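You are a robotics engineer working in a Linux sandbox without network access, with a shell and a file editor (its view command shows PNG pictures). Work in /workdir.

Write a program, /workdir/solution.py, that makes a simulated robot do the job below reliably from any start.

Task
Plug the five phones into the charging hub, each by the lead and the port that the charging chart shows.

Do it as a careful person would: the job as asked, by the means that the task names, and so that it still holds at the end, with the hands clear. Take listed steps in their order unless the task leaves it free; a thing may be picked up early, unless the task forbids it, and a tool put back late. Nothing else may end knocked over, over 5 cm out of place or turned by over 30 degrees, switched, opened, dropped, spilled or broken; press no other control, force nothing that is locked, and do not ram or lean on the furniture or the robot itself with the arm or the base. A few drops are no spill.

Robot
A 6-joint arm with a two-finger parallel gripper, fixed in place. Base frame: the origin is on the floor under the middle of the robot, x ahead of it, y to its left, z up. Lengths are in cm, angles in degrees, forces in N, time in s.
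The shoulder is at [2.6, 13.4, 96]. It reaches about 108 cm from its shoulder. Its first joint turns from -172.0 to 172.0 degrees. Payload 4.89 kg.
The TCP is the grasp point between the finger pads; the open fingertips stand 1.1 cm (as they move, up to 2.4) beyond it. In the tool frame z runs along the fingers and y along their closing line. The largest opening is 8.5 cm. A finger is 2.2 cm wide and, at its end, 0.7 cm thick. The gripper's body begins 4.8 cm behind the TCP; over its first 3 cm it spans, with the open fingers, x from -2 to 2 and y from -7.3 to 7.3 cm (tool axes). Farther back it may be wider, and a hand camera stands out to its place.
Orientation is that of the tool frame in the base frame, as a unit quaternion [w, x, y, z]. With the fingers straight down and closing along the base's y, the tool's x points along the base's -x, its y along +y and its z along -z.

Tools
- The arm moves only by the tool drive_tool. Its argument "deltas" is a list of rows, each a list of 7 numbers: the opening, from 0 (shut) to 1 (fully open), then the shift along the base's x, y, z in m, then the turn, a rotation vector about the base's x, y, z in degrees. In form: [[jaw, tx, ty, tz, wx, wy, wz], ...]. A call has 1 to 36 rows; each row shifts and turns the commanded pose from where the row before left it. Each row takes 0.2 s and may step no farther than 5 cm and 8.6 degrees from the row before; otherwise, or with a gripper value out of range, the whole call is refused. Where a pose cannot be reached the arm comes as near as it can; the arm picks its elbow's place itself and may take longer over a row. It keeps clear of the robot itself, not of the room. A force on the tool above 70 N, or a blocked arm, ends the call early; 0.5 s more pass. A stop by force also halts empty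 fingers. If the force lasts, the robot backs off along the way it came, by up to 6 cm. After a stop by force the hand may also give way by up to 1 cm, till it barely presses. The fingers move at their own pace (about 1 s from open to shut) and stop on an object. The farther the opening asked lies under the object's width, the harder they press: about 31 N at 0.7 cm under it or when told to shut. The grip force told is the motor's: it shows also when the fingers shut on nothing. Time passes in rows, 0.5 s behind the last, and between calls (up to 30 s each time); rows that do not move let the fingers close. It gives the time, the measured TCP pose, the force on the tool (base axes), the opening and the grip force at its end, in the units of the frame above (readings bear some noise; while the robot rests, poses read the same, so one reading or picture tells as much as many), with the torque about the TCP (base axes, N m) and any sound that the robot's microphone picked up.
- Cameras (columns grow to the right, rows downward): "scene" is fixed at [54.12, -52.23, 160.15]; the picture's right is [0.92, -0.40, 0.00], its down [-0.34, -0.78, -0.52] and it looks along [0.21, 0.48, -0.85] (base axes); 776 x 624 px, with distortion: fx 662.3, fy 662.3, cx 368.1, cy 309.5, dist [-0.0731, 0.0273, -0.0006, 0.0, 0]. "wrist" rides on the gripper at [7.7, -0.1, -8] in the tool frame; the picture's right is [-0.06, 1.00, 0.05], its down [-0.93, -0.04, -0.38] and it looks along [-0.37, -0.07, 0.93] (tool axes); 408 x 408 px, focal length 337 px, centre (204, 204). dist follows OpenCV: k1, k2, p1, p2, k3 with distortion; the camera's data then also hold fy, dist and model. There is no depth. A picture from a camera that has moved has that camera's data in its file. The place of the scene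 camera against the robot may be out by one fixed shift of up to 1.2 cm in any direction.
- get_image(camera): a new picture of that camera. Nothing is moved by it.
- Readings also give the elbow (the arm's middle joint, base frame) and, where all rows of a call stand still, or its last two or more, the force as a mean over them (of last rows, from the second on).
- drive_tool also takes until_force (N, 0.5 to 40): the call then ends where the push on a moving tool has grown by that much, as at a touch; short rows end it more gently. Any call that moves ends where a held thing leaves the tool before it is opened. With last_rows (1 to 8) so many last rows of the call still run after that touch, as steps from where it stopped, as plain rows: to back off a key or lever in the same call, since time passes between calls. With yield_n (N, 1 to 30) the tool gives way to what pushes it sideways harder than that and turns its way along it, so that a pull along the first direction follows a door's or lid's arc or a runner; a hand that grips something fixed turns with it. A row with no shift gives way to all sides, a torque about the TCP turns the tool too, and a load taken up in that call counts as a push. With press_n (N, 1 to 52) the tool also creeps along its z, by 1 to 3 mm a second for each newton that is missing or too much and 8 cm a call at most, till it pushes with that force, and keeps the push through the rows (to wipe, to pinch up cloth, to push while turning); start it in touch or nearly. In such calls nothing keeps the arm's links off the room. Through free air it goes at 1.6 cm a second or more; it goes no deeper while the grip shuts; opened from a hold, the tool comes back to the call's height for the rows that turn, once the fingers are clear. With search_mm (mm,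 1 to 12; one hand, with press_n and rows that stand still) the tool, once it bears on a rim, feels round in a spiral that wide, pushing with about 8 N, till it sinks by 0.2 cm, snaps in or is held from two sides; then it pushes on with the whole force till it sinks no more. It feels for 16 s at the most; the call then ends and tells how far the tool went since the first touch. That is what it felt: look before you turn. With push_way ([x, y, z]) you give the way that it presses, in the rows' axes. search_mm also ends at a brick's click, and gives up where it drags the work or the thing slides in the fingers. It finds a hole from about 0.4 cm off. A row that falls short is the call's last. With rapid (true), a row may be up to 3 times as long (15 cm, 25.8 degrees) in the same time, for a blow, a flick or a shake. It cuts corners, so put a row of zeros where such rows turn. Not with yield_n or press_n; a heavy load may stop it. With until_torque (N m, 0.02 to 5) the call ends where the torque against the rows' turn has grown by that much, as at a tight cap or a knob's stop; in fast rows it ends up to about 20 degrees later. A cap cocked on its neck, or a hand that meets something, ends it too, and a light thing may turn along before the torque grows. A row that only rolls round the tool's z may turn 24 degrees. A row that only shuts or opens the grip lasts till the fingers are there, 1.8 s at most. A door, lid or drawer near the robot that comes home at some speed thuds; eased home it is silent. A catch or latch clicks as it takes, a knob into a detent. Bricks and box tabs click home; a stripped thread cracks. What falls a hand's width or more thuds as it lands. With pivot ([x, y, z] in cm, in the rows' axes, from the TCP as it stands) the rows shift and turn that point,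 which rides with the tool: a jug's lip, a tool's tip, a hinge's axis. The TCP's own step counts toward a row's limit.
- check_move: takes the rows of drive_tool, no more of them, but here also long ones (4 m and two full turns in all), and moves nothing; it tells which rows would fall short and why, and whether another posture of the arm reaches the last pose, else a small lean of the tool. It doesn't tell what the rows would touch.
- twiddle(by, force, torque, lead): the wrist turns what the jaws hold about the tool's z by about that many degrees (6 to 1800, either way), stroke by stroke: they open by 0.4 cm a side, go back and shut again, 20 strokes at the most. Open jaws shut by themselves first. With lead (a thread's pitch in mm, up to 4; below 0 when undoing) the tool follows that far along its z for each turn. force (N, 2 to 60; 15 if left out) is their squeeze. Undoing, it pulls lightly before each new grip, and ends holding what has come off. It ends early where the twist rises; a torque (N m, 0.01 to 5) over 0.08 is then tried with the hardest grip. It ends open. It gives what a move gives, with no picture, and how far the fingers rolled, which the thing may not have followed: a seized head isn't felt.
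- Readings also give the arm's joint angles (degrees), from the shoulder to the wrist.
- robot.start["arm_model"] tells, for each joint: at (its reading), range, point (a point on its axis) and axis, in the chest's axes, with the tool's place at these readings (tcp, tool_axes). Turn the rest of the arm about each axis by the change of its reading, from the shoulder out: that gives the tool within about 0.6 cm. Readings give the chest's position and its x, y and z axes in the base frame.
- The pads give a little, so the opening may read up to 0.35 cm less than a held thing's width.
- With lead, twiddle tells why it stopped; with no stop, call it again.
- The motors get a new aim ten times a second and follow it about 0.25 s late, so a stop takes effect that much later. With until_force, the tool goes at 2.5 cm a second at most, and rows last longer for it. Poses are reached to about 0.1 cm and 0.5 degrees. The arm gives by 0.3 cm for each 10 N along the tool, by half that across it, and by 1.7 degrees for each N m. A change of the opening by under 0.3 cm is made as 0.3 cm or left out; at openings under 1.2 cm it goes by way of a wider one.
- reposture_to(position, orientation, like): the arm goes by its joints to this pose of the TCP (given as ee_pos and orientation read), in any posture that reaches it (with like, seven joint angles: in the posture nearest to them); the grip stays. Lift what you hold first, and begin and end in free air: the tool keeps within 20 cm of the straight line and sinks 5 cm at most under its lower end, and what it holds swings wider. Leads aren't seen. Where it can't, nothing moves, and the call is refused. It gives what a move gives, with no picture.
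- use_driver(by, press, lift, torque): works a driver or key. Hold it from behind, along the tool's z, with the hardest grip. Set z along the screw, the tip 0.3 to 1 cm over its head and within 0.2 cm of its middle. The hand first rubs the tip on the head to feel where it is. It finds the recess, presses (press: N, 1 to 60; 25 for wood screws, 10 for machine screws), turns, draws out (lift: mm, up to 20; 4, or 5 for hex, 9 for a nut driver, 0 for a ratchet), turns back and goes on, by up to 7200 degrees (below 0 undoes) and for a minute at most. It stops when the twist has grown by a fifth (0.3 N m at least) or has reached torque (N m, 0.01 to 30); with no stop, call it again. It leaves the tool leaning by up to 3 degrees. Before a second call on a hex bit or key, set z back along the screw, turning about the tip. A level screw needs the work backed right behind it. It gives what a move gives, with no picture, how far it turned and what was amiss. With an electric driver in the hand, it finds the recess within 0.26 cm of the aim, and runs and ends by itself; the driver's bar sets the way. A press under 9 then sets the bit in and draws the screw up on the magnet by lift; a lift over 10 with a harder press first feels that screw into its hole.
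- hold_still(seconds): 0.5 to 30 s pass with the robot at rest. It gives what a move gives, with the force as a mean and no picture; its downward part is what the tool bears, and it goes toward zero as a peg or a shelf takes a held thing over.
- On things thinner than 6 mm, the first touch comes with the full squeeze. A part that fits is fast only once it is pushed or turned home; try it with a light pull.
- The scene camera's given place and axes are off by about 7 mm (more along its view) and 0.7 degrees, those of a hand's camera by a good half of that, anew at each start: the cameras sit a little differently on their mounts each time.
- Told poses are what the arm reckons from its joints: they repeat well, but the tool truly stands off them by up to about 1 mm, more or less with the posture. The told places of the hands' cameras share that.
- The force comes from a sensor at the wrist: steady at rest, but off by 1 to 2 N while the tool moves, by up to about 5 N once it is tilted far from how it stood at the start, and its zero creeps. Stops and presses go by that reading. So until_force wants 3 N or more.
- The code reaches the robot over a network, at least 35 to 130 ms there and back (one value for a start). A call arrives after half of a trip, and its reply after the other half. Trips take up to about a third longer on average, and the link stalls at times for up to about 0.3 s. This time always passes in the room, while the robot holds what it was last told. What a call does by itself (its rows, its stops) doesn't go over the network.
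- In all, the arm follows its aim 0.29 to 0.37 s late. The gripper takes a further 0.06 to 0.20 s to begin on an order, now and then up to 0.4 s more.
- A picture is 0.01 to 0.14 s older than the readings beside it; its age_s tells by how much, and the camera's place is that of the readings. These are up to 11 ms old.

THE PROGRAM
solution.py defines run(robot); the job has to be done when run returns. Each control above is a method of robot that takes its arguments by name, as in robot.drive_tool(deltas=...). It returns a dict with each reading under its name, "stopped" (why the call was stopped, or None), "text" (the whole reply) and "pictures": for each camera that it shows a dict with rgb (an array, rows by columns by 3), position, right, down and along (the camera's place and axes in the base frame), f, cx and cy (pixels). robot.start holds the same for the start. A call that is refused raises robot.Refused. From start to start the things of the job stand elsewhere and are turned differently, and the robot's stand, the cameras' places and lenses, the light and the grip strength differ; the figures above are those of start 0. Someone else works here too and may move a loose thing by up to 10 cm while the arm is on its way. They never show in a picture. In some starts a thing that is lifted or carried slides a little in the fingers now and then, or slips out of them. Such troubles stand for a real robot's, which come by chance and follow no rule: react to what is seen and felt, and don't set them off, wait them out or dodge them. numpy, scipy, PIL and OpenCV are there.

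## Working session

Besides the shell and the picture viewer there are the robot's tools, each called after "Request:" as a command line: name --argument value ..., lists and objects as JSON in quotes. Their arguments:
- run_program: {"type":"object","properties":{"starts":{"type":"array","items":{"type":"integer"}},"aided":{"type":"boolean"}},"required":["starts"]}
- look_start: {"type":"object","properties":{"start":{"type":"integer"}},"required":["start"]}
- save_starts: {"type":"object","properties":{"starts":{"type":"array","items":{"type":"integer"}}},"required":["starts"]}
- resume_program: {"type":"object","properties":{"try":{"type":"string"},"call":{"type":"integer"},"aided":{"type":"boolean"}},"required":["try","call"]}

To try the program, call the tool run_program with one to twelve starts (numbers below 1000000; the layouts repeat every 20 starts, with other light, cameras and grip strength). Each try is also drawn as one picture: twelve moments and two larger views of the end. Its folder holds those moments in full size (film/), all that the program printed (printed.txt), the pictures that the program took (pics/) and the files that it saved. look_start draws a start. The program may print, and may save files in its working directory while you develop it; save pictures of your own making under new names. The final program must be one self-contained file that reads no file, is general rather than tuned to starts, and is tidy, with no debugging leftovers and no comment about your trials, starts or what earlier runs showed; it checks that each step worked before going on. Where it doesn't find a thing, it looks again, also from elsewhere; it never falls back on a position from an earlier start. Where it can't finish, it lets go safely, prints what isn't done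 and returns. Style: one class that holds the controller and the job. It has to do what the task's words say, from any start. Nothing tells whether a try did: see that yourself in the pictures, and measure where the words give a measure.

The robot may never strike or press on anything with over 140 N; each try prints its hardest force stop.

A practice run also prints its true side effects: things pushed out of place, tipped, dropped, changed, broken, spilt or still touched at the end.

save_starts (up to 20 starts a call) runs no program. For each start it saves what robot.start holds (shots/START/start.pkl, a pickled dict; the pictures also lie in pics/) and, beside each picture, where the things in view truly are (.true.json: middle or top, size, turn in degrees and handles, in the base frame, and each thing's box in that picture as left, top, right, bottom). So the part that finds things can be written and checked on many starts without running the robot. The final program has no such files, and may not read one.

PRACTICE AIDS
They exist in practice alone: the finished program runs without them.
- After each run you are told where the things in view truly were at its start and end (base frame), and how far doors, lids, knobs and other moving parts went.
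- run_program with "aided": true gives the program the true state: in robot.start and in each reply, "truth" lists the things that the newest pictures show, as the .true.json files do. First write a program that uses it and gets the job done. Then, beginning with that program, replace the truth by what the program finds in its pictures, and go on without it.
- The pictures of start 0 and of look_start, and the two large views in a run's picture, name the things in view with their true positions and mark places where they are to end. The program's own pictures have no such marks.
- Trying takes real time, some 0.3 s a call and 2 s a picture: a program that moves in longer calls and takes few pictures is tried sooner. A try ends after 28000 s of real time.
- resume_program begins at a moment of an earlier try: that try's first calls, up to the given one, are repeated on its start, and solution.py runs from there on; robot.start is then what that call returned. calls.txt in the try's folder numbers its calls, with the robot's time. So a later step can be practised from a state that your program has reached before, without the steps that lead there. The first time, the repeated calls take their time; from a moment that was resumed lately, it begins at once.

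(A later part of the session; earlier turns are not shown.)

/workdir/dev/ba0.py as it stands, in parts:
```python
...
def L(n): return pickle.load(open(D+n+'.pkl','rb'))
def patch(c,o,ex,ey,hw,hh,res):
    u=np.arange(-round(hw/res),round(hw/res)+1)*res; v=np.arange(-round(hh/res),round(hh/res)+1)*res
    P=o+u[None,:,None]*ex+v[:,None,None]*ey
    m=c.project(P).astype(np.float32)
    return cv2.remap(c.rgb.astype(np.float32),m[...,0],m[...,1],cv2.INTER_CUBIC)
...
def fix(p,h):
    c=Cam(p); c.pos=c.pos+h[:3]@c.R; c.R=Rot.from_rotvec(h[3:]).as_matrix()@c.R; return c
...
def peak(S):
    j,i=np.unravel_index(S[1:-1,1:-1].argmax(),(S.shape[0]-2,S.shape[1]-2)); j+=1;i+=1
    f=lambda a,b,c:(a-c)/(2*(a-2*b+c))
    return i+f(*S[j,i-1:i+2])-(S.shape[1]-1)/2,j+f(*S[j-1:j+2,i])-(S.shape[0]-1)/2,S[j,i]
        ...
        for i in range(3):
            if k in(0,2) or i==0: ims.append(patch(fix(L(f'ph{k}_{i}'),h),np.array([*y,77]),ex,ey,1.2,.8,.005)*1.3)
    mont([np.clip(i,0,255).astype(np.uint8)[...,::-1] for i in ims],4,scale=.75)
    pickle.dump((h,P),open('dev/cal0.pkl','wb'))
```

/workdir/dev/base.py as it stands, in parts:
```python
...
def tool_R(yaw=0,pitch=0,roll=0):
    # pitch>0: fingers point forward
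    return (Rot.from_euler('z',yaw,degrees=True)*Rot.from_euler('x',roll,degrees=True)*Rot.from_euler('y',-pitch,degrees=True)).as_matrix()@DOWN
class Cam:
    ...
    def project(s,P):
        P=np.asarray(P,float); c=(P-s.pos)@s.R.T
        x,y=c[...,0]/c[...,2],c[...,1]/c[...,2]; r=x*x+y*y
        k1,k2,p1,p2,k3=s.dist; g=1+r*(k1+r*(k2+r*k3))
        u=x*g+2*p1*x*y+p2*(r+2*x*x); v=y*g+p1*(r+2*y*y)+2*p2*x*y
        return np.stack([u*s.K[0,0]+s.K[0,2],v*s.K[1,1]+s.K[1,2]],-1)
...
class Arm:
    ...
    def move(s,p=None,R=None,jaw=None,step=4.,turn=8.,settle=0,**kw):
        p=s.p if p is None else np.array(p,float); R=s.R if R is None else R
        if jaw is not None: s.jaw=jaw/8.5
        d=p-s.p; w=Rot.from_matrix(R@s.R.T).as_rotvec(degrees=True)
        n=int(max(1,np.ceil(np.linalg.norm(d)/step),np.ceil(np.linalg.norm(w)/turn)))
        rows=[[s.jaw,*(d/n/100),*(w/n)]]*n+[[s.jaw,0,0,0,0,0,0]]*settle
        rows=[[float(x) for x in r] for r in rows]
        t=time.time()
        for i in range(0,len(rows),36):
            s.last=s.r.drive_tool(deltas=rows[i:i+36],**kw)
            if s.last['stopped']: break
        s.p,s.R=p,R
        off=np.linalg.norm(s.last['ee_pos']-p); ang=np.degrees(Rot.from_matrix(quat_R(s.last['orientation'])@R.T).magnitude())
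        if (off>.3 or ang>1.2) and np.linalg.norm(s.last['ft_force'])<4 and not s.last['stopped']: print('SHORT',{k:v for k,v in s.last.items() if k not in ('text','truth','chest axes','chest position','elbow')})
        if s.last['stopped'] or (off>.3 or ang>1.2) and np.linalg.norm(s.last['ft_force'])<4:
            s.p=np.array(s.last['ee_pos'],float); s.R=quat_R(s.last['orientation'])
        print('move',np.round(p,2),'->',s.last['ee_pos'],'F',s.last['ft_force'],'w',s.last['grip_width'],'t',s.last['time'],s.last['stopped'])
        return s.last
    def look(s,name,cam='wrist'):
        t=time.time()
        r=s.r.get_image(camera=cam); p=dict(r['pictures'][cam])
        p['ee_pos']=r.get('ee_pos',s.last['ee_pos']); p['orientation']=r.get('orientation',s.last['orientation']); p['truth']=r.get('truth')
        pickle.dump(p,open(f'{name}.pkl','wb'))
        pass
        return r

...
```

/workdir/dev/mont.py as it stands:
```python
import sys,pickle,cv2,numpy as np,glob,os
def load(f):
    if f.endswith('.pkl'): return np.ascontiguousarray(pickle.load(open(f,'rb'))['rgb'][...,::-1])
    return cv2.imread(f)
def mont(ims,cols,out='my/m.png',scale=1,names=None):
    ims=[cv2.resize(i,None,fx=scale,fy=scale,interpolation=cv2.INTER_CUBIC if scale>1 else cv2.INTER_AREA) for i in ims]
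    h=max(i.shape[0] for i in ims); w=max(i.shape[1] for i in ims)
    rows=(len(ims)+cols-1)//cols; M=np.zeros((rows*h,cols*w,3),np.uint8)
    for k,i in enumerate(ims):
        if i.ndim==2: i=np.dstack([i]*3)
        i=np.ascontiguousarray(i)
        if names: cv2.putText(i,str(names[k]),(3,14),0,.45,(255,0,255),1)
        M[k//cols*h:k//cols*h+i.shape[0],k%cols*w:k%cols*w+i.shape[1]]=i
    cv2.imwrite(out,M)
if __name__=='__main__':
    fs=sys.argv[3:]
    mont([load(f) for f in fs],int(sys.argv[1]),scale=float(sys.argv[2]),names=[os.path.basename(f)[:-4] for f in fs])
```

View /workdir/my/m.png

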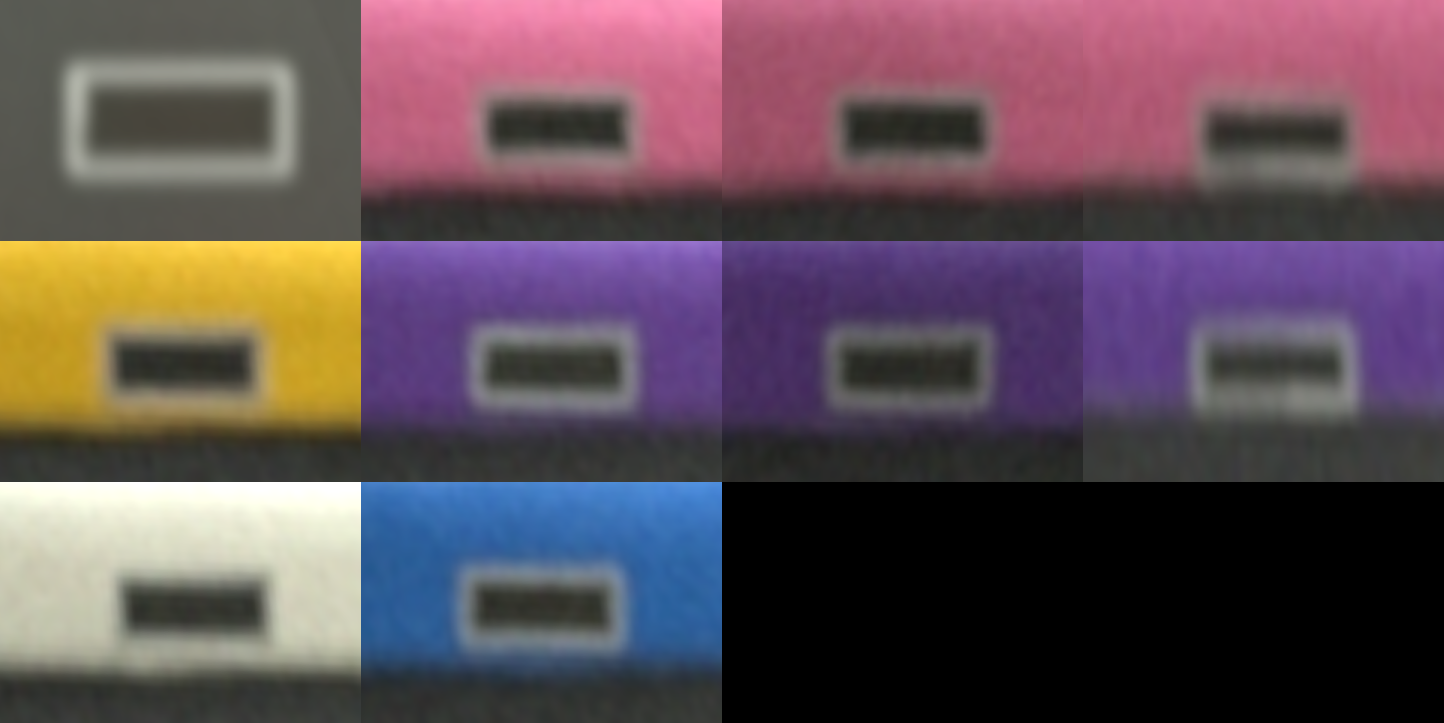

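```bash
cd /workdir; cat > dev/ba1.py <<'EOF'
from ba0 import *
import ba0
h,P=pickle.load(open('dev/cal0.pkl','rb'))
def hole(w,h,res,t=.03,m=.12):
    u=np.arange(-round((w/2+m)/res),round((w/2+m)/res)+1)*res; v=np.arange(-round((h/2+m)/res),round((h/2+m)/res)+1)*res
    d=np.maximum(abs(u)[None]-w/2,abs(v)[:,None]-h/2)
    return np.tanh(d/t).astype(np.float32)
for k,y in enumerate([(90.25,18.1),(90.1,9.2),(89.75,-19),(89.65,-27.8),(89.55,-36.7)]):
    Q=np.array([*y,77]); o=[]
    for i in range(3):
        c=fix(L(f'ph{k}_{i}'),h); g=patch(c,Q,ex,ey,1.2,.8,.02).max(2)
        du,dv,s=peak(cv2.matchTemplate(g,hole(.94,.36,.02),cv2.TM_CCOEFF_NORMED)); o.append((c,c.project(Q+.02*(du*ex+dv*ey)),s))
    for oo in (o[:2],o):
        r=least_squares(lambda q:np.concatenate([c.project(q)-uv for c,uv,s in oo]),Q); print(r.x,r.fun,np.array([x[2] for x in oo]))
ba0.D='runs/002_start0/'
ims=[]
for n,(x,y,z,a) in [('h',(73.3,-29.1,73.5,-5)),('i',(73.3,-29.1,73.5,-5)),('l',(83.9,13,73.5,-10)),('h',(75.6,-27.3,73.4,-4)),('i',(75.6,-27.3,73.4,-4)),('j',(78.3,-34.3,73.4,0))]:
    a=np.radians(a); e=np.array([np.cos(a),np.sin(a),0]); f=np.array([np.sin(a),-np.cos(a),0])
    im=np.clip(patch(fix(L(n),h),np.array([x,y,z]),e,f,3,1.5,.01)*1.3,0,255).astype(np.uint8)[...,::-1].copy()
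    for u in range(0,601,50):
        for v in range(0,301,50): cv2.circle(im,(u,v),2 if u%100==0 else 1,(0,0,255),-1)
    ims.append(im)
mont(ims,3,scale=.85)
EOF
PYTHONPATH=dev python3 dev/ba1.py
```

```text
Traceback (most recent call last):
  File "/workdir/dev/ba1.py", line 1, in <module>
    from ba0 import *
  File "/workdir/dev/ba0.py", line 2, in <module>
    from base import *
  File "/workdir/dev/base.py", line 2, in <module>
    import numpy as np, cv2
ModuleNotFoundError: No module named 'cv2'
```

View /workdir/my/m.png

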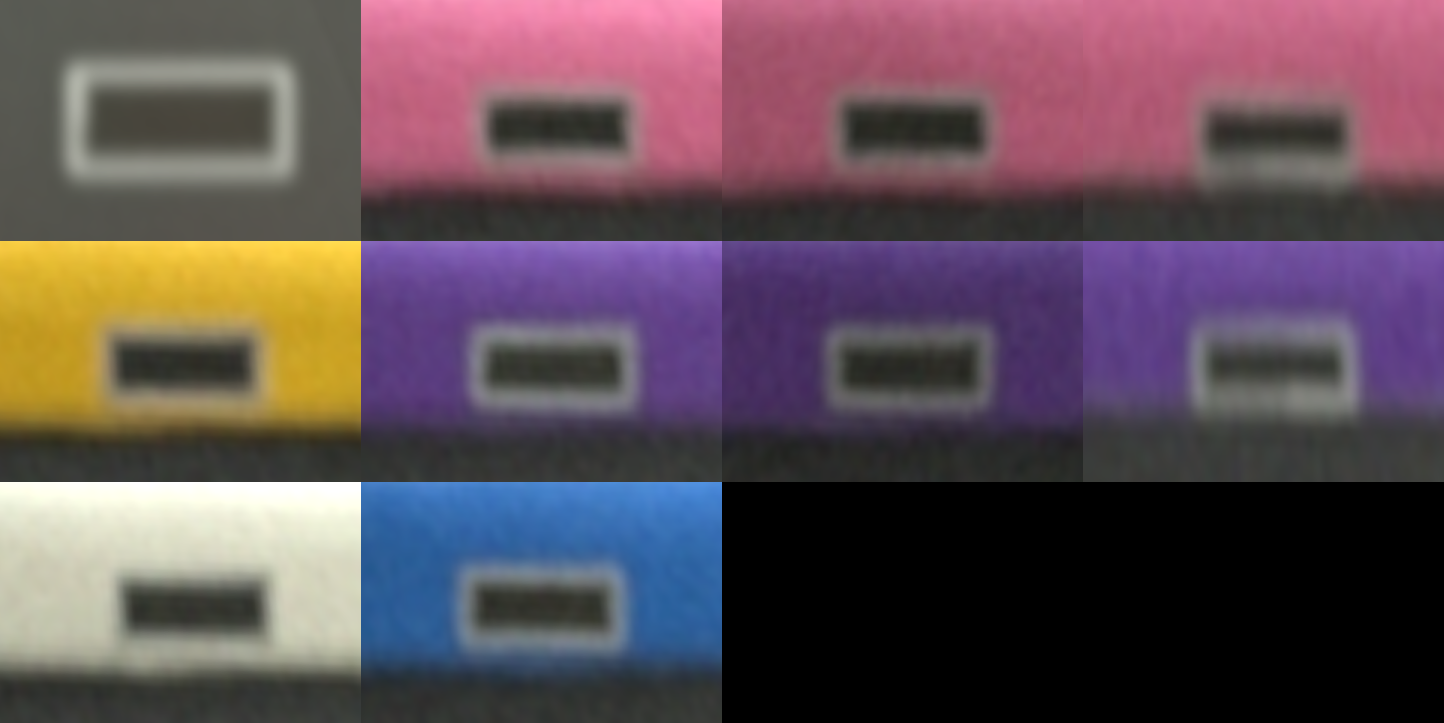

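```bash
cd /workdir; python3 dev/ba1.py
```

```text
[90.174 18.016 77.001] [-0.003 -0.109  0.003  0.106] [0.945 0.956]
[90.187 18.019 76.994] [ 0.129 -0.089  0.028  0.13  -0.154 -0.051] [0.945 0.956 0.848]
[89.999  9.213 77.045] [-0.001 -0.048  0.001  0.047] [0.961 0.96 ]
[90.016  9.214 77.034] [ 0.132 -0.014 -0.02   0.085 -0.109 -0.079] [0.961 0.96  0.835]
[ 89.681 -19.061  77.011] [-0.002 -0.048  0.001  0.047] [0.902 0.91 ]
[ 89.74  -19.066  76.975] [ 0.264  0.078 -0.272  0.193  0.02  -0.293] [0.902 0.91  0.846]
[ 89.585 -27.867  77.004] [ 0.003  0.082 -0.003 -0.08 ] [0.954 0.971]
[ 89.619 -27.877  76.983] [ 0.028  0.168 -0.314  0.021  0.296 -0.195] [0.954 0.971 0.806]
[ 89.479 -36.68   77.   ] [-0.009 -0.367  0.008  0.358] [0.939 0.951]
[ 89.515 -36.682  76.977] [ 0.196 -0.288 -0.129  0.448 -0.06  -0.185] [0.939 0.951 0.83 ]
```

View /workdir/my/m.png

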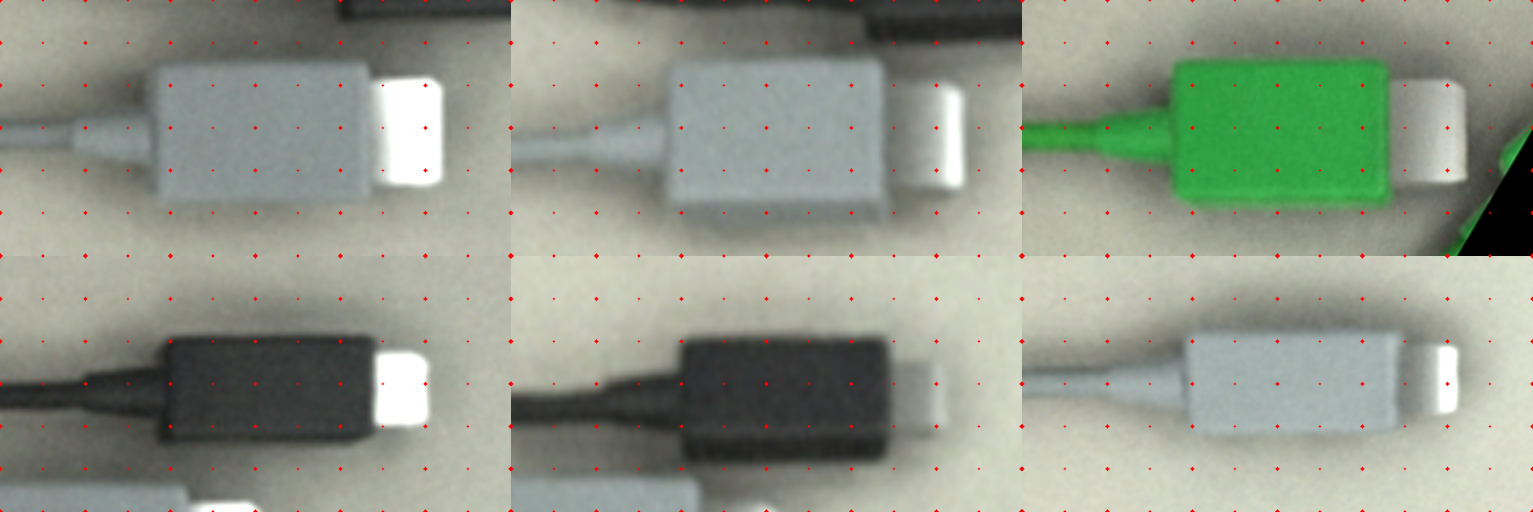

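```bash
cd /workdir; cat > dev/exp.py <<'EOF'
HUB=np.array([[89.797,2.134,76.812],[89.749,-1.378,76.818],[89.705,-4.884,76.815],[89.659,-8.389,76.82],[89.608,-11.884,76.827]])
PH=dict(pink=[90.174,18.016,77.0],yellow=[90.02,9.213,77.02],purple=[89.681,-19.061,77.011],white=[89.585,-27.867,77.004],blue=[89.479,-36.68,77.])
YAW=-0.75
def E(y): return np.array([np.cos(np.radians(y)),np.sin(np.radians(y)),0])
Z=np.array([0,0,1.])
def truth(a,name):
    for cam in ('wrist','scene'):
        r=a.r.get_image(camera=cam)
        for t in r['truth']:
            if t['name']==name: return t
def pick(a,name,tip=.12,back=.15):
    t=truth(a,name); yaw=t['yaw']+90; c=np.array(t['centre'])+E(yaw)*(0.1 if 'small' in name else 0)
    p=c-E(yaw)*back; p[2]=75.0+tip
    a.move([*a.p[:2],84]); a.move([*p[:2],84],tool_R(yaw),jaw=t['size'][0]+.7)
    a.move(p+Z*2,settle=1); a.move(p,step=.5,settle=1); a.look('pre_'+name.replace(' ','_'))
    a.move(jaw=0); a.move(settle=2); a.look('shut_'+name.replace(' ','_'))
    dz=a.last['ee_pos'][2]-(72.6+(0.38 if 'small' in name else .45))
    a.move(p+Z*7,step=2,settle=1); a.look('up_'+name.replace(' ','_')); print(truth(a,name),a.last['grip_force'])
    return dz,back+(1.22+.7 if 'small' in name else 1.27+.95)
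EOF
cat dev/base.py dev/exp.py > solution.py; cat >> solution.py <<'EOF'
def run(robot):
    a=Arm(robot)
    a.move([75,-3,100],settle=2)
    for name,port in [('wide black plug',HUB[3]),('small black plug',PH['yellow'])]:
        dz,L=pick(a,name)
        q=np.array(port)+Z*dz-E(YAW)*L
        a.move([*(q-E(YAW)*3)[:2],a.p[2]],tool_R(YAW),step=2.5)
        a.move(q-E(YAW)*1.5,step=2,settle=1); a.look('far_'+name[0])
        a.move(q-E(YAW)*.3,step=1,settle=1); a.look('near_'+name[0]); print(truth(a,name))
        for i in range(20):
            r=a.move(a.p+E(YAW)*.1,settle=0)
            if r['ft_force'][0]<-30: break
        print(truth(a,name)); print(r['text']); a.look('in_'+name[0])
        a.move(np.array(r['ee_pos'])); a.move(jaw=r['grip_width']+.7); a.move(a.p+Z*4,step=1,settle=1); a.look('done_'+name[0]); print(truth(a,name))
    a.look('end','scene')
    print(' '*3000)
EOF
```

```text
(no output)
```

Request:
run_program --starts '[0]' --aided true

```text
start 0: the program ran to its end; ended at 80 s after 92 calls; force stops 0; side effects: none; picture: runs/005_start0/film.png
truly, at the start (base frame, cm): red lead middle [71.2, -3.7, 72.8]; wide red plug middle [86.7, -1.5, 73.0], turned -112.0 degrees; small red plug middle [80.0, -8.7, 73.0], turned -75.0 degrees; green lead middle [74.2, 9.9, 73.0]; wide green plug middle [83.9, 13.0, 73.0], turned -100.0 degrees; small green plug middle [87.7, 12.3, 73.0], turned -60.0 degrees; grey lead middle [63.8, -34.5, 72.8]; wide grey plug middle [73.3, -29.1, 73.0], turned -95.0 degrees; small grey plug middle [78.3, -34.3, 73.0], turned -90.0 degrees; black lead middle [66.2, -17.6, 72.8]; wide black plug middle [79.9, -16.4, 73.0], turned -119.0 degrees; small black plug middle [75.6, -27.3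, 73.0], turned -94.0 degrees; orange lead middle [64.8, 10.4, 72.8]; wide orange plug middle [79.1, 17.2, 73.0], turned -80.0 degrees; small orange plug middle [73.5, 11.5, 73.0], turned -70.0 degrees
truly, at the end (base frame, cm): red lead middle [71.3, -3.6, 72.8]; wide red plug middle [86.7, -1.5, 73.0], turned -112.0 degrees; small red plug middle [80.1, -8.7, 73.0], turned -76.0 degrees; green lead middle [74.2, 9.9, 73.0]; wide green plug middle [83.9, 13.0, 73.0], turned -100.0 degrees; small green plug middle [87.7, 12.3, 73.0], turned -60.0 degrees; grey lead middle [63.9, -34.4, 72.8]; wide grey plug middle [73.6, -28.8, 73.0], turned -90.0 degrees; small grey plug middle [78.3, -34.3, 73.0], turned -87.0 degrees; black lead middle [71.6, -13.6, 73.8]; wide black plug middle [88.4, -8.4, 76.8], turned -91.0 degrees; small black plug middle [75.9, -27.2, 73.0], turned -108.0 degrees; orange lead middle [64.8, 10.4, 72.8]; wide orange plug middle [79.1, 17.2, 73.0], turned -80.0 degrees; small orange plug middle [73.5, 11.5, 73.0], turned -70.0 degrees; yellow phone middle [97.8, 9.2, 77.0], turned -91.0 degrees
```

```bash
cd /workdir; D=runs/005_start0; cut -c1-170 $D/printed.txt | grep -v -e chest -e elbow -e joint; python3 dev/mont.py 5 0.75 $D/{pre,up}_wide*.pkl $D/{far,in,done}_w.pkl $D/{pre,up}_small*.pkl $D/{far,in,done}_s.pkl
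```

```text
move [ 75.  -3. 100.] -> [75.03, -3.01, 100.02] F [0.1, 0.5, 0.7] w 8.53 t 2.9 None
move [75. -3. 84.] -> [75.0, -2.99, 83.99] F [-0.3, -0.3, 0.6] w 8.53 t 4.5 None
move [ 79.77 -16.33  84.  ] -> [79.76, -16.33, 84.06] F [0.7, 0.5, 0.1] w 2.4 t 6.0 None
move [ 79.77 -16.33  77.12] -> [79.82, -16.33, 77.14] F [0.0, 0.2, 0.7] w 2.4 t 7.3 None
move [ 79.77 -16.33  75.12] -> [79.8, -16.33, 75.2] F [0.3, -0.4, 1.1] w 2.4 t 9.0 None
move [ 79.77 -16.33  75.12] -> [79.8, -16.33, 75.2] F [0.3, -0.2, 1.3] w 1.68 t 10.4 None
move [ 79.77 -16.33  75.12] -> [79.8, -16.33, 75.2] F [-0.2, -0.4, 1.1] w 1.68 t 11.8 None
move [ 79.77 -16.33  82.12] -> [79.79, -16.33, 82.21] F [0.0, -0.5, 0.6] w 1.68 t 13.5 None
{'name': 'wide black plug', 'centre': [79.9, -16.4, 80.0], 'size': [1.7, 0.9, 4.4], 'yaw': -119.0, 'tilt': 90, 'foot_top_z': [79.6, 80.5]} 30.6
move [84.29 -8.32 82.12] -> [84.29, -8.26, 82.11] F [-0.5, 0.5, 0.1] w 1.68 t 15.2 None
move [85.79 -8.34 78.97] -> [85.79, -8.33, 79.01] F [0.3, 0.1, 0.2] w 1.68 t 16.5 None
move [86.99 -8.35 78.97] -> [87.01, -8.35, 79.0] F [-0.1, -0.4, 0.7] w 1.68 t 17.9 None
{'name': 'wide black plug', 'centre': [87.1, -8.4, 76.9], 'size': [1.7, 0.9, 4.4], 'yaw': -91.0, 'tilt': 90, 'foot_top_z': [76.4, 77.3]}
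move [87.09 -8.36 78.97] -> [87.1, -8.41, 79.0] F [-0.6, -0.2, 0.6] w 1.68 t 18.9 None
move [87.19 -8.36 78.97] -> [87.22, -8.36, 78.99] F [-0.2, 0.1, 0.4] w 1.68 t 19.9 None
move [87.29 -8.36 78.97] -> [87.32, -8.39, 78.98] F [0.0, 0.3, 0.2] w 1.68 t 20.8 None
move [87.39 -8.36 78.97] -> [87.4, -8.37, 78.95] F [-1.2, -0.5, -0.2] w 1.68 t 21.7 None
move [87.49 -8.36 78.97] -> [87.41, -8.36, 78.95] F [-1.5, -0.7, -0.4] w 1.68 t 22.6 None
move [87.59 -8.36 78.97] -> [87.51, -8.32, 78.95] F [-5.5, -0.2, 0.8] w 1.68 t 23.5 None
move [87.69 -8.36 78.97] -> [87.6, -8.35, 78.95] F [-6.7, -0.6, 1.0] w 1.68 t 24.5 None
move [87.79 -8.36 78.97] -> [87.64, -8.35, 78.95] F [-8.1, -0.3, 0.6] w 1.68 t 25.4 None
move [87.89 -8.37 78.97] -> [87.71, -8.35, 78.94] F [-10.0, 0.4, 0.6] w 1.68 t 26.3 None
move [87.99 -8.37 78.97] -> [87.72, -8.35, 78.95] F [-11.9, 0.8, 1.0] w 1.68 t 27.2 None
move [88.09 -8.37 78.97] -> [87.76, -8.32, 78.97] F [-13.1, 1.4, 1.7] w 1.68 t 28.1 None
move [88.19 -8.37 78.97] -> [87.78, -8.31, 78.98] F [-15.3, -0.2, 2.0] w 1.68 t 29.1 None
move [88.29 -8.37 78.97] -> [87.87, -8.33, 78.97] F [-16.2, 0.5, 2.5] w 1.68 t 30.0 None
move [88.39 -8.37 78.97] -> [87.88, -8.34, 78.97] F [-19.7, 0.8, 3.3] w 1.68 t 30.9 None
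move [88.49 -8.37 78.97] -> [88.06, -8.33, 78.97] F [-16.1, 2.0, 2.5] w 1.68 t 31.8 None
move [88.59 -8.37 78.97] -> [88.31, -8.35, 78.97] F [-12.2, 0.0, 2.4] w 1.68 t 32.7 None
move [88.69 -8.38 78.97] -> [88.31, -8.35, 78.97] F [-15.6, 2.0, 3.1] w 1.68 t 33.6 None
move [88.79 -8.38 78.97] -> [88.31, -8.35, 78.97] F [-20.0, 0.8, 3.8] w 1.68 t 34.6 None
move [88.89 -8.38 78.97] -> [88.32, -8.35, 78.97] F [-22.8, 1.9, 4.3] w 1.68 t 35.5 None
move [88.99 -8.38 78.97] -> [88.32, -8.35, 78.98] F [-23.9, 0.2, 4.5] w 1.68 t 36.4 None
{'name': 'wide black plug', 'centre': [88.4, -8.4, 76.8], 'size': [1.7, 0.9, 4.4], 'yaw': -91.0, 'tilt': 89, 'foot_top_z': [76.3, 77.3]}
time: 36.4
ee_pos: [88.32, -8.35, 78.98]
orientation: [-0.008, 0.006, 1.0, 0.0]
ft_force: [-23.9, 0.2, 4.5]
wrist_torque: [-0.02, 0.26, -0.01]
grip_width: 1.68
grip_force: 30.7
move [88.32 -8.35 78.98] -> [88.29, -8.35, 78.95] F [-2.0, -0.2, -0.3] w 1.68 t 37.6 None
move [88.32 -8.35 78.98] -> [88.32, -8.35, 79.01] F [-0.1, -0.3, 0.3] w 2.4 t 38.8 None
move [88.32 -8.35 82.98] -> [88.3, -8.34, 83.01] F [0.2, 0.0, 0.5] w 2.4 t 40.5 None
{'name': 'wide black plug', 'centre': [88.4, -8.4, 76.8], 'size': [1.7, 0.9, 4.4], 'yaw': -91.0, 'tilt': 90, 'foot_top_z': [76.3, 77.3]}
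move [88.32 -8.35 84.  ] -> [88.31, -8.36, 84.0] F [-0.3, -0.2, 0.2] w 2.4 t 41.6 None
move [ 75.85 -27.19  84.  ] -> [75.79, -27.18, 84.01] F [0.1, -0.1, 0.3] w 2.0 t 43.5 None
move [ 75.85 -27.19  77.12] -> [75.83, -27.22, 77.15] F [0.2, -0.1, 0.7] w 2.0 t 44.8 None
move [ 75.85 -27.19  75.12] -> [75.86, -27.26, 75.86] F [-2.1, 0.5, 14.4] w 2.04 t 46.5 None
move [ 75.85 -27.19  75.12] -> [75.98, -27.11, 75.73] F [0.7, 3.4, 12.4] w 0.0 t 48.1 None
move [ 75.85 -27.19  75.12] -> [75.98, -27.11, 75.73] F [0.7, 3.5, 12.4] w 0.0 t 49.4 None
move [ 75.85 -27.19  82.12] -> [75.83, -27.15, 79.52] F [0.4, 0.4, -0.1] w 0.0 t 50.6 stopped in row 3: the held thing left the tool; the commanded pose is now the measur
{'name': 'small black plug', 'centre': [75.9, -27.2, 73.0], 'size': [1.3, 0.8, 4.1], 'yaw': -108.0, 'tilt': 90, 'foot_top_z': [72.6, 73.4]} 22.5
move [84.95  9.28 79.52] -> [84.93, 9.38, 79.47] F [0.3, 0.2, 0.5] w 0.0 t 54.6 None
move [86.45  9.26 79.77] -> [86.44, 9.29, 79.78] F [0.6, 0.4, 0.2] w 0.0 t 55.8 None
move [87.65  9.24 79.77] -> [87.61, 9.31, 79.77] F [0.2, 0.2, 0.8] w 0.0 t 57.1 None
{'name': 'small black plug', 'centre': [75.9, -27.2, 73.0], 'size': [1.3, 0.8, 4.1], 'yaw': -108.0, 'tilt': 90, 'foot_top_z': [72.6, 73.4]}
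move [87.75  9.24 79.77] -> [87.7, 9.24, 79.8] F [-0.2, -0.3, 0.8] w 0.0 t 58.2 None
move [87.85  9.24 79.77] -> [87.81, 9.3, 79.77] F [0.3, 0.2, 0.8] w 0.0 t 59.1 None
move [87.95  9.24 79.77] -> [87.93, 9.26, 79.79] F [0.1, 0.5, 0.6] w 0.0 t 60.0 None
move [88.05  9.24 79.77] -> [88.06, 9.33, 79.78] F [-0.2, 0.1, 1.0] w 0.0 t 61.0 None
move [88.15  9.24 79.77] -> [88.14, 9.28, 79.8] F [-0.1, 0.4, 0.6] w 0.0 t 61.9 None
move [88.25  9.24 79.77] -> [88.22, 9.25, 79.77] F [-0.3, 0.1, 0.4] w 0.0 t 62.8 None
move [88.35  9.23 79.77] -> [88.39, 9.3, 79.76] F [-0.3, 0.0, 0.2] w 0.0 t 63.7 None
move [88.45  9.23 79.77] -> [88.44, 9.26, 79.75] F [-0.3, 0.2, 0.6] w 0.0 t 64.6 None
move [88.55  9.23 79.77] -> [88.52, 9.35, 79.77] F [-0.4, -0.4, 0.4] w 0.0 t 65.6 None
move [88.65  9.23 79.77] -> [88.65, 9.3, 79.75] F [-0.6, 0.0, 0.5] w 0.0 t 66.5 None
move [88.75  9.23 79.77] -> [88.73, 9.25, 79.76] F [-0.2, 0.0, 0.3] w 0.0 t 67.4 None
move [88.85  9.23 79.77] -> [88.87, 9.32, 79.78] F [-0.9, 0.1, 0.1] w 0.0 t 68.3 None
move [88.95  9.23 79.77] -> [88.96, 9.26, 79.75] F [-0.3, 0.1, 0.3] w 0.0 t 69.2 None
move [89.05  9.23 79.77] -> [89.05, 9.31, 79.76] F [-0.5, -0.1, 0.4] w 0.0 t 70.2 None
move [89.15  9.22 79.77] -> [89.05, 9.29, 79.78] F [-2.6, 0.8, 0.7] w 0.0 t 71.1 None
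move [89.25  9.22 79.77] -> [89.07, 9.29, 79.79] F [-7.3, -0.2, 1.3] w 0.0 t 72.0 None
move [89.35  9.22 79.77] -> [89.07, 9.29, 79.79] F [-7.6, -0.2, 1.6] w 0.0 t 72.9 None
move [89.45  9.22 79.77] -> [89.07, 9.29, 79.79] F [-11.0, 0.4, 2.0] w 0.0 t 73.8 None
move [89.55  9.22 79.77] -> [89.09, 9.29, 79.8] F [-15.4, -1.1, 2.4] w 0.0 t 74.8 None
move [89.65  9.22 79.77] -> [89.09, 9.29, 79.8] F [-17.9, -0.1, 3.2] w 0.0 t 75.7 None
{'name': 'small black plug', 'centre': [75.9, -27.2, 73.0], 'size': [1.3, 0.8, 4.1], 'yaw': -108.0, 'tilt': 90, 'foot_top_z': [72.6, 73.4]}
time: 75.7
ee_pos: [89.09, 9.29, 79.8]
orientation: [-0.007, 0.005, 1.0, -0.001]
ft_force: [-17.9, -0.1, 3.2]
wrist_torque: [0.01, 0.31, -0.01]
grip_width: 0.0
grip_force: 20.6
move [89.09  9.29 79.8 ] -> [89.05, 9.34, 79.78] F [-2.6, -1.2, -0.5] w 0.0 t 76.7 None
move [89.09  9.29 79.8 ] -> [89.05, 9.36, 79.81] F [-0.4, -0.2, 0.1] w 0.8 t 78.3 None
move [89.09  9.29 83.8 ] -> [89.05, 9.35, 83.8] F [-0.1, -0.7, -0.2] w 0.8 t 80.1 None
{'name': 'small black plug', 'centre': [75.9, -27.2, 73.0], 'size': [1.3, 0.8, 4.1], 'yaw': -108.0, 'tilt': 90, 'foot_top_z': [72.6, 73.4]}
                                                                                                                                                                          
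```

View /workdir/my/m.png

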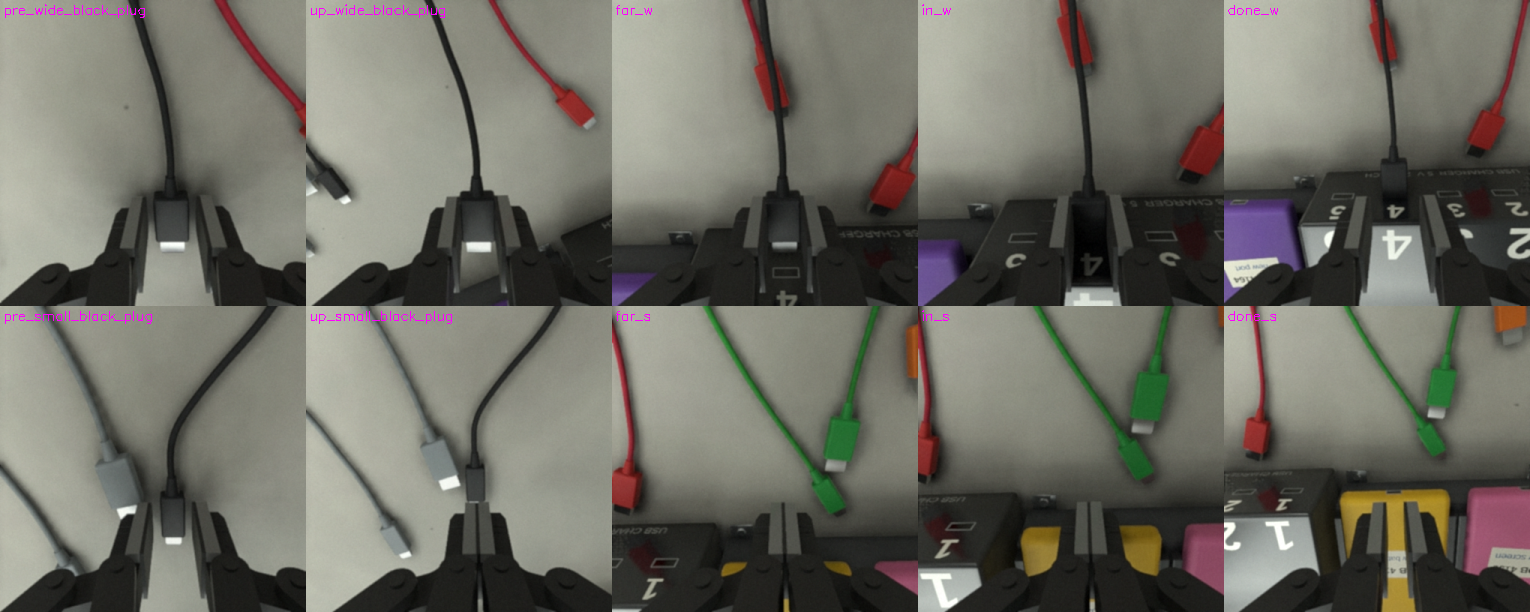

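```bash
cd /workdir; sed -i "s/        print('move'/        if VERB: print('move'/" dev/base.py; sed -i '3a VERB=False' dev/base.py; cat dev/base.py dev/exp.py > solution.py; cat >> solution.py <<'EOF'
KNOWN={'stopped','text','time','ee_pos','orientation','ft_force','wrist_torque','grip_width','grip_force','joint angles','elbow','chest position','chest axes','pictures','truth','mean force',"joints allow a turn about the tool's z of"}
def extra(r): return {k:v for k,v in r.items() if k not in KNOWN}
def run(robot):
    a=Arm(robot)
    a.move([75,-3,100],settle=2)
    for name,port,tip in [('wide red plug',HUB[0],.12),('small red plug',PH['purple'],.12),('wide black plug',HUB[3],.45),('small grey plug',PH['blue'],.42)]:
        dz,L=pick(a,name,tip)
        q=np.array(port)+Z*dz-E(YAW)*L
        a.move([*(q-E(YAW)*3)[:2],a.p[2]],tool_R(YAW),step=2.5)
        a.move(q-E(YAW)*1.5,step=2,settle=1)
        offs=[(0,0),(.1,0),(-.1,0),(0,.1),(0,-.1),(.2,0),(0,.2),(0,-.2),(.3,0),(0,0)] if tip<.2 else [(0,0),(0.1,0),(0,.1),(0,-.1),(0,0)]
        for dy,dzz in offs:
            o=np.array([0,dy,dzz])
            r0=a.move(q+o-E(YAW)*.4,step=.3,settle=1); t=truth(a,name)
            r=a.move(q+o+E(YAW)*.6,step=.2,settle=1); d1=r['ee_pos']-q; f1=r['ft_force']
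            if d1[0]>.15: r=a.move(q+o+E(YAW)*(L-.4),step=.2,settle=1)
            print(name,(dy,dzz),(r0['ee_pos']-q)[1:].round(2),t and ((np.array(t['centre'])-r0['ee_pos']).round(1),t['tilt']),d1.round(2),f1,'|',(r['ee_pos']-q).round(2),r['ft_force'],extra(r),r['stopped'],r0['stopped'])
            if (dy,dzz)!=(0,0) or a.n%2==0: a.move(q+o-E(YAW)*.4,step=.2,settle=1)
            if (dy,dzz)==(0,0): a.n+=1
        a.move(np.array(r['ee_pos'])); a.move(jaw=r['grip_width']+.7); a.move(a.p+Z*4,step=1,settle=1); print(truth(a,name))
    a.look('end','scene')
    print(' '*3000)
EOF
```

```text
(no output)
```

Request:
run_program --starts '[0]' --aided true

```text
start 0: the program ran to its end; ended at 322 s after 220 calls; force stops 0; side effects: none; picture: runs/006_start0/film.png
truly, at the start (base frame, cm): red lead middle [71.2, -3.7, 72.8]; wide red plug middle [86.7, -1.5, 73.0], turned -112.0 degrees; small red plug middle [80.0, -8.7, 73.0], turned -75.0 degrees; green lead middle [74.2, 9.9, 73.0]; wide green plug middle [83.9, 13.0, 73.0], turned -100.0 degrees; small green plug middle [87.7, 12.3, 73.0], turned -60.0 degrees; grey lead middle [63.8, -34.5, 72.8]; wide grey plug middle [73.3, -29.1, 73.0], turned -95.0 degrees; small grey plug middle [78.3, -34.3, 73.0], turned -90.0 degrees; black lead middle [66.2, -17.6, 72.8]; wide black plug middle [79.9, -16.4, 73.0], turned -119.0 degrees; small black plug middle [75.6, -27.3, 73.0], turned -94.0 degrees; orange lead middle [64.8, 10.4, 72.8]; wide orange plug middle [79.1, 17.2, 73.0], turned -80.0 degrees; small orange plug middle [73.5, 11.5, 73.0], turned -70.0 degrees
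truly, at the end (base frame, cm): red lead middle [79.7, -7.8, 73.2]; wide red plug middle [87.6, 1.9, 73.0], turned -83.0 degrees; green lead middle [74.2, 9.9, 73.0]; wide green plug middle [83.9, 13.0, 73.0], turned -100.0 degrees; small green plug middle [87.7, 12.3, 73.0], turned -60.0 degrees; grey lead middle [71.2, -38.3, 73.9]; small grey plug middle [88.1, -36.6, 77.0], turned -91.0 degrees; black lead middle [66.1, -17.5, 72.8]; wide black plug middle [80.4, -14.7, 73.0], turned -105.0 degrees; orange lead middle [64.8, 10.4, 72.8]; wide orange plug middle [79.1, 17.2, 73.0], turned -80.0 degrees; small orange plug middle [73.5, 11.5, 73.0], turned -70.0 degrees; blue phone middle [97.2, -36.8, 77.0], turned -91.0 degrees; white phone middle [97.3, -27.9, 77.0], turned -91.0 degrees; boxed phone middle [76.8, -54.0, 73.4], turned -3.0 degrees; charging chart middle [116.0, -3.6, 85.5], turned -91.0 degrees
```

```bash
cd /workdir; D=runs/006_start0; cut -c1-220 $D/printed.txt | sed 's/array//; s/ plug//; s/None None//; s/  */ /g'
```

```text
{'name': 'wide red', 'centre': [86.7, -1.5, 80.0], 'size': [1.7, 0.9, 4.4], 'yaw': -112.0, 'tilt': 90, 'foot_top_z': [79.5, 80.4]} 30.6
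wide red (0, 0) [0.05 0.01] (([ 0.1, -0. , -2.2]), 90) [0.42 0.03 0.02] [-6.3, 0.3, 1.6] | [1.13 0.03 0.01] [-28.5, -1.6, 5.4] {'heard': 'snap'} 
wide red (0.1, 0) [0.12 0.07] (([ 0. , 0. , -2.1]), 91) [ 0.41 0.06 -0.02] [-5.3, -1.3, -0.2] | [ 1.15 0.04 -0.02] [-31.0, -3.2, 5.6] {'heard': 'snap'} 
wide red (-0.1, 0) [-0.1 0.06] (([-0. , 0. , -2.1]), 92) [ 0.44 -0.02 -0.08] [-4.9, 0.7, -0.6] | [ 1.16 -0.01 -0.01] [-28.4, 0.8, 3.4] {'heard': 'snap'} 
wide red (0, 0.1) [-0.03 0.15] (([ 0. , -0. , -2.1]), 92) [0.49 0.01 0.06] [-5.2, -0.2, 0.0] | [1.16 0.02 0.07] [-29.5, -1.1, 4.2] {'heard': 'snap'} 
wide red (0, -0.1) [ 0.02 -0.05] (([-0. , 0. , -2.1]), 89) [ 0.45 0.04 -0.02] [-4.4, -0.4, 1.9] | [ 1.22 0.01 -0.02] [-28.4, -0.3, 7.1] {'heard': 'snap'} 
wide red (0.2, 0) [0.26 0.05] (([-0. , -0. , -2.1]), 91) [0.3 0.18 0.04] [-11.7, -1.2, 2.7] | [ 1.03 0.19 -0.25] [-32.2, -2.4, 1.2] {} 
wide red (0, 0.2) [0.01 0.23] (([-0.8, 0. , -2.1]), 99) [0.58 0.06 0.16] [-0.1, 0.2, 0.4] | [1.21 0.01 0.1 ] [-28.4, -0.4, 3.6] {} 
wide red (0, -0.2) [ 0.05 -0.13] (([-0.9, -0. , -2.2]), 105) [ 0.6 0.03 -0.17] [-0.3, 0.1, 0.4] | [ 1.31 0.03 -0.4 ] [-22.6, -1.3, -0.5] {} 
wide red (0.3, 0) [0.3 0.02] (([-1. , 0. , -2.2]), 102) [ 0.56 0.34 -0.02] [0.5, -0.2, 0.5] | [1.28 0.32 0.01] [-26.3, 0.2, 3.4] {} 
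wide red (0, 0) [0.04 0.05] (([-0.9, -0. , -2.2]), 104) [ 0.63 0.05 -0.01] [-0.1, -0.1, 0.3] | [1.26 0. 0.01] [-24.4, 0.2, 3.3] {} 
{'name': 'wide red', 'centre': [87.5, 1.7, 73.0], 'size': [1.7, 0.9, 4.4], 'yaw': -102.0, 'tilt': 90, 'foot_top_z': [72.6, 73.5]}
{'name': 'small red', 'centre': [81.0, -9.0, 80.0], 'size': [1.3, 0.8, 4.1], 'yaw': -100.0, 'tilt': 91, 'foot_top_z': [79.6, 80.4]} 30.4
small red (0, 0) [0.11 0.04] (([ 0.1, 0. , -2.1]), 91) [ 0.35 0.06 -0.05] [-7.4, 0.7, 0.2] | [ 0.85 0.03 -0.05] [-27.4, 0.8, 4.0] {'heard': 'snap'} 
small red (0.1, 0) [0.1 0.06] (([-0. , 0. , -2.2]), 91) [0.54 0.11 0.01] [-1.9, -2.9, -0.6] | [ 0.87 0.02 -0.05] [-26.8, -3.1, 3.7] {} 
small red (-0.1, 0) [-0.01 -0. ] (([ 0. , 0. , -2.2]), 91) [ 0.58 -0.03 -0. ] [-0.2, 0.2, -0.8] | [ 0.88 0.04 -0.05] [-27.7, 2.3, 3.8] {} 
small red (0, 0.1) [0.11 0.11] (([-0. , 0. , -2.2]), 91) [0.58 0.06 0.17] [-0.4, 0.4, -0.4] | [ 0.88 0.06 -0.04] [-26.6, 2.4, 2.0] {} 
small red (0, -0.1) [ 0.09 -0.02] (([ 0. , -0.1, -2.2]), 91) [ 0.6 0.09 -0.1 ] [-0.3, -0.4, -0.3] | [ 0.88 0.04 -0.05] [-26.3, 0.1, 5.4] {} 
small red (0.2, 0) [0.13 0.02] (([-0.1, 0. , -2.1]), 91) [ 0.5 0.13 -0.01] [-1.8, -3.7, -0.6] | [ 0.85 0.02 -0.04] [-25.6, -3.7, 3.5] {} 
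small red (0, 0.2) [0.08 0.24] (([-0.1, -0.1, -2.1]), 91) [0.54 0.07 0.21] [-0.6, 0.6, -0.6] | [ 0.87 0.07 -0.04] [-23.3, 1.4, -0.7] {} 
small red (0, -0.2) [ 0.07 -0.09] (([ 0. , -0. , -2.2]), 91) [ 0.51 0.08 -0.1 ] [-1.2, 0.6, 0.6] | [ 0.87 0.03 -0.03] [-26.2, 0.3, 7.1] {} 
small red (0.3, 0) [ 0.16 -0.02] (([ 0. , -0. , -2.2]), 91) [0.41 0.13 0.02] [-2.5, -5.2, -0.2] | [ 0.85 0.15 -0.06] [-24.2, -5.5, 3.1] {} 
small red (0, 0) [0.14 0.05] (([-0. , -0. , -2.1]), 91) [0.51 0.12 0.02] [-0.8, -0.6, -0.3] | [ 0.87 0.06 -0.03] [-24.2, 1.3, 3.3] {} 
{'name': 'small red', 'centre': [88.4, -18.9, 76.9], 'size': [1.3, 0.8, 4.1], 'yaw': -91.0, 'tilt': 91, 'foot_top_z': [76.5, 77.4]}
{'name': 'wide black', 'centre': [80.4, -14.7, 73.0], 'size': [1.7, 0.9, 4.4], 'yaw': -105.0, 'tilt': 90, 'foot_top_z': [72.6, 73.5]} 30.3
wide black (0, 0) [0.15 0.03] (([-6.4, -6.5, -6.7]), 90) [0.52 0.13 0.05] [-0.8, 0.0, 0.1] | [1.2 0.25 0. ] [-23.0, 2.7, 2.9] {} 
wide black (0.1, 0) [0.22 0.05] (([-6.4, -6.6, -6.7]), 90) [0.5 0.19 0.05] [-0.3, -0.1, 0.5] | [1.2 0.3 0. ] [-23.2, 3.0, 3.6] {} 
wide black (0, 0.1) [0.19 0.17] (([-6.4, -6.5, -6.8]), 90) [0.49 0.1 0.15] [-0.1, 0.6, 0.3] | [1.22 0.19 0.09] [-21.9, 2.8, 2.7] {} 
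wide black (0, -0.1) [ 0.12 -0.06] (([-6.4, -6.5, -6.6]), 90) [ 0.52 0.11 -0.03] [0.5, -0.4, 0.6] | [ 1.16 0.21 -0.13] [-22.4, 2.4, 3.5] {} 
wide black (0, 0) [0.18 0.07] (([-6.4, -6.5, -6.7]), 90) [0.51 0.11 0.06] [-0.1, 0.3, 0.6] | [1.19 0.16 0. ] [-23.5, 0.9, 3.0] {} 
{'name': 'wide black', 'centre': [80.4, -14.7, 73.0], 'size': [1.7, 0.9, 4.4], 'yaw': -105.0, 'tilt': 90, 'foot_top_z': [72.6, 73.5]}
{'name': 'small grey', 'centre': [78.3, -34.1, 80.0], 'size': [1.3, 0.8, 4.1], 'yaw': -90.0, 'tilt': 90, 'foot_top_z': [79.6, 80.4]} 31.2
small grey (0, 0) [0.21 0.03] (([ 0.1, -0.1, -2.4]), 90) [0.25 0.09 0.11] [-7.7, -1.4, 1.9] | [0.81 0.07 0.06] [-24.5, 1.3, 4.0] {'heard': 'snap'} 
small grey (0.1, 0) [0.12 0.01] (([ 0. , 0. , -2.4]), 88) [0.33 0.13 0.02] [-1.8, -3.9, 0.7] | [ 0.79 -0.01 0.07] [-23.9, -3.4, 2.5] {} 
small grey (0, 0.1) [0.15 0.05] (([ 0. , 0. , -2.4]), 87) [0.44 0.12 0.14] [-1.3, -2.8, -1.6] | [0.81 0. 0.05] [-24.0, -2.5, 0.6] {} 
small grey (0, -0.1) [0.13 0.02] (([-0. , 0. , -2.5]), 88) [0.41 0.13 0.02] [-2.6, -2.2, 3.1] | [0.8 0.02 0.03] [-24.5, -2.8, 5.3] {} 
small grey (0, 0) [0.11 0.01] (([-0. , 0. , -2.5]), 88) [0.39 0.13 0.04] [-1.9, -2.6, 0.8] | [ 0.83 -0.01 0.06] [-24.5, -3.1, 3.2] {} 
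{'name': 'small grey', 'centre': [88.1, -36.6, 77.0], 'size': [1.3, 0.8, 4.1], 'yaw': -91.0, 'tilt': 88, 'foot_top_z': [76.6, 77.5]}
 
```

```bash
cd /workdir; D=runs/006_start0; python3 dev/mont.py 4 0.9 $D/{pre,shut,up}_wide_black*.pkl $D/up_small_grey*.pkl; cp my/m.png my/m1.png; python3 -c "
import pickle,cv2,numpy as np
a=pickle.load(open('$D/end.pkl','rb'))['rgb'][170:537,200:700,::-1]
b=cv2.imread('my/m1.png'); cv2.imwrite('my/m.png',np.hstack([b,a]))"
```

```text
(no output)
```

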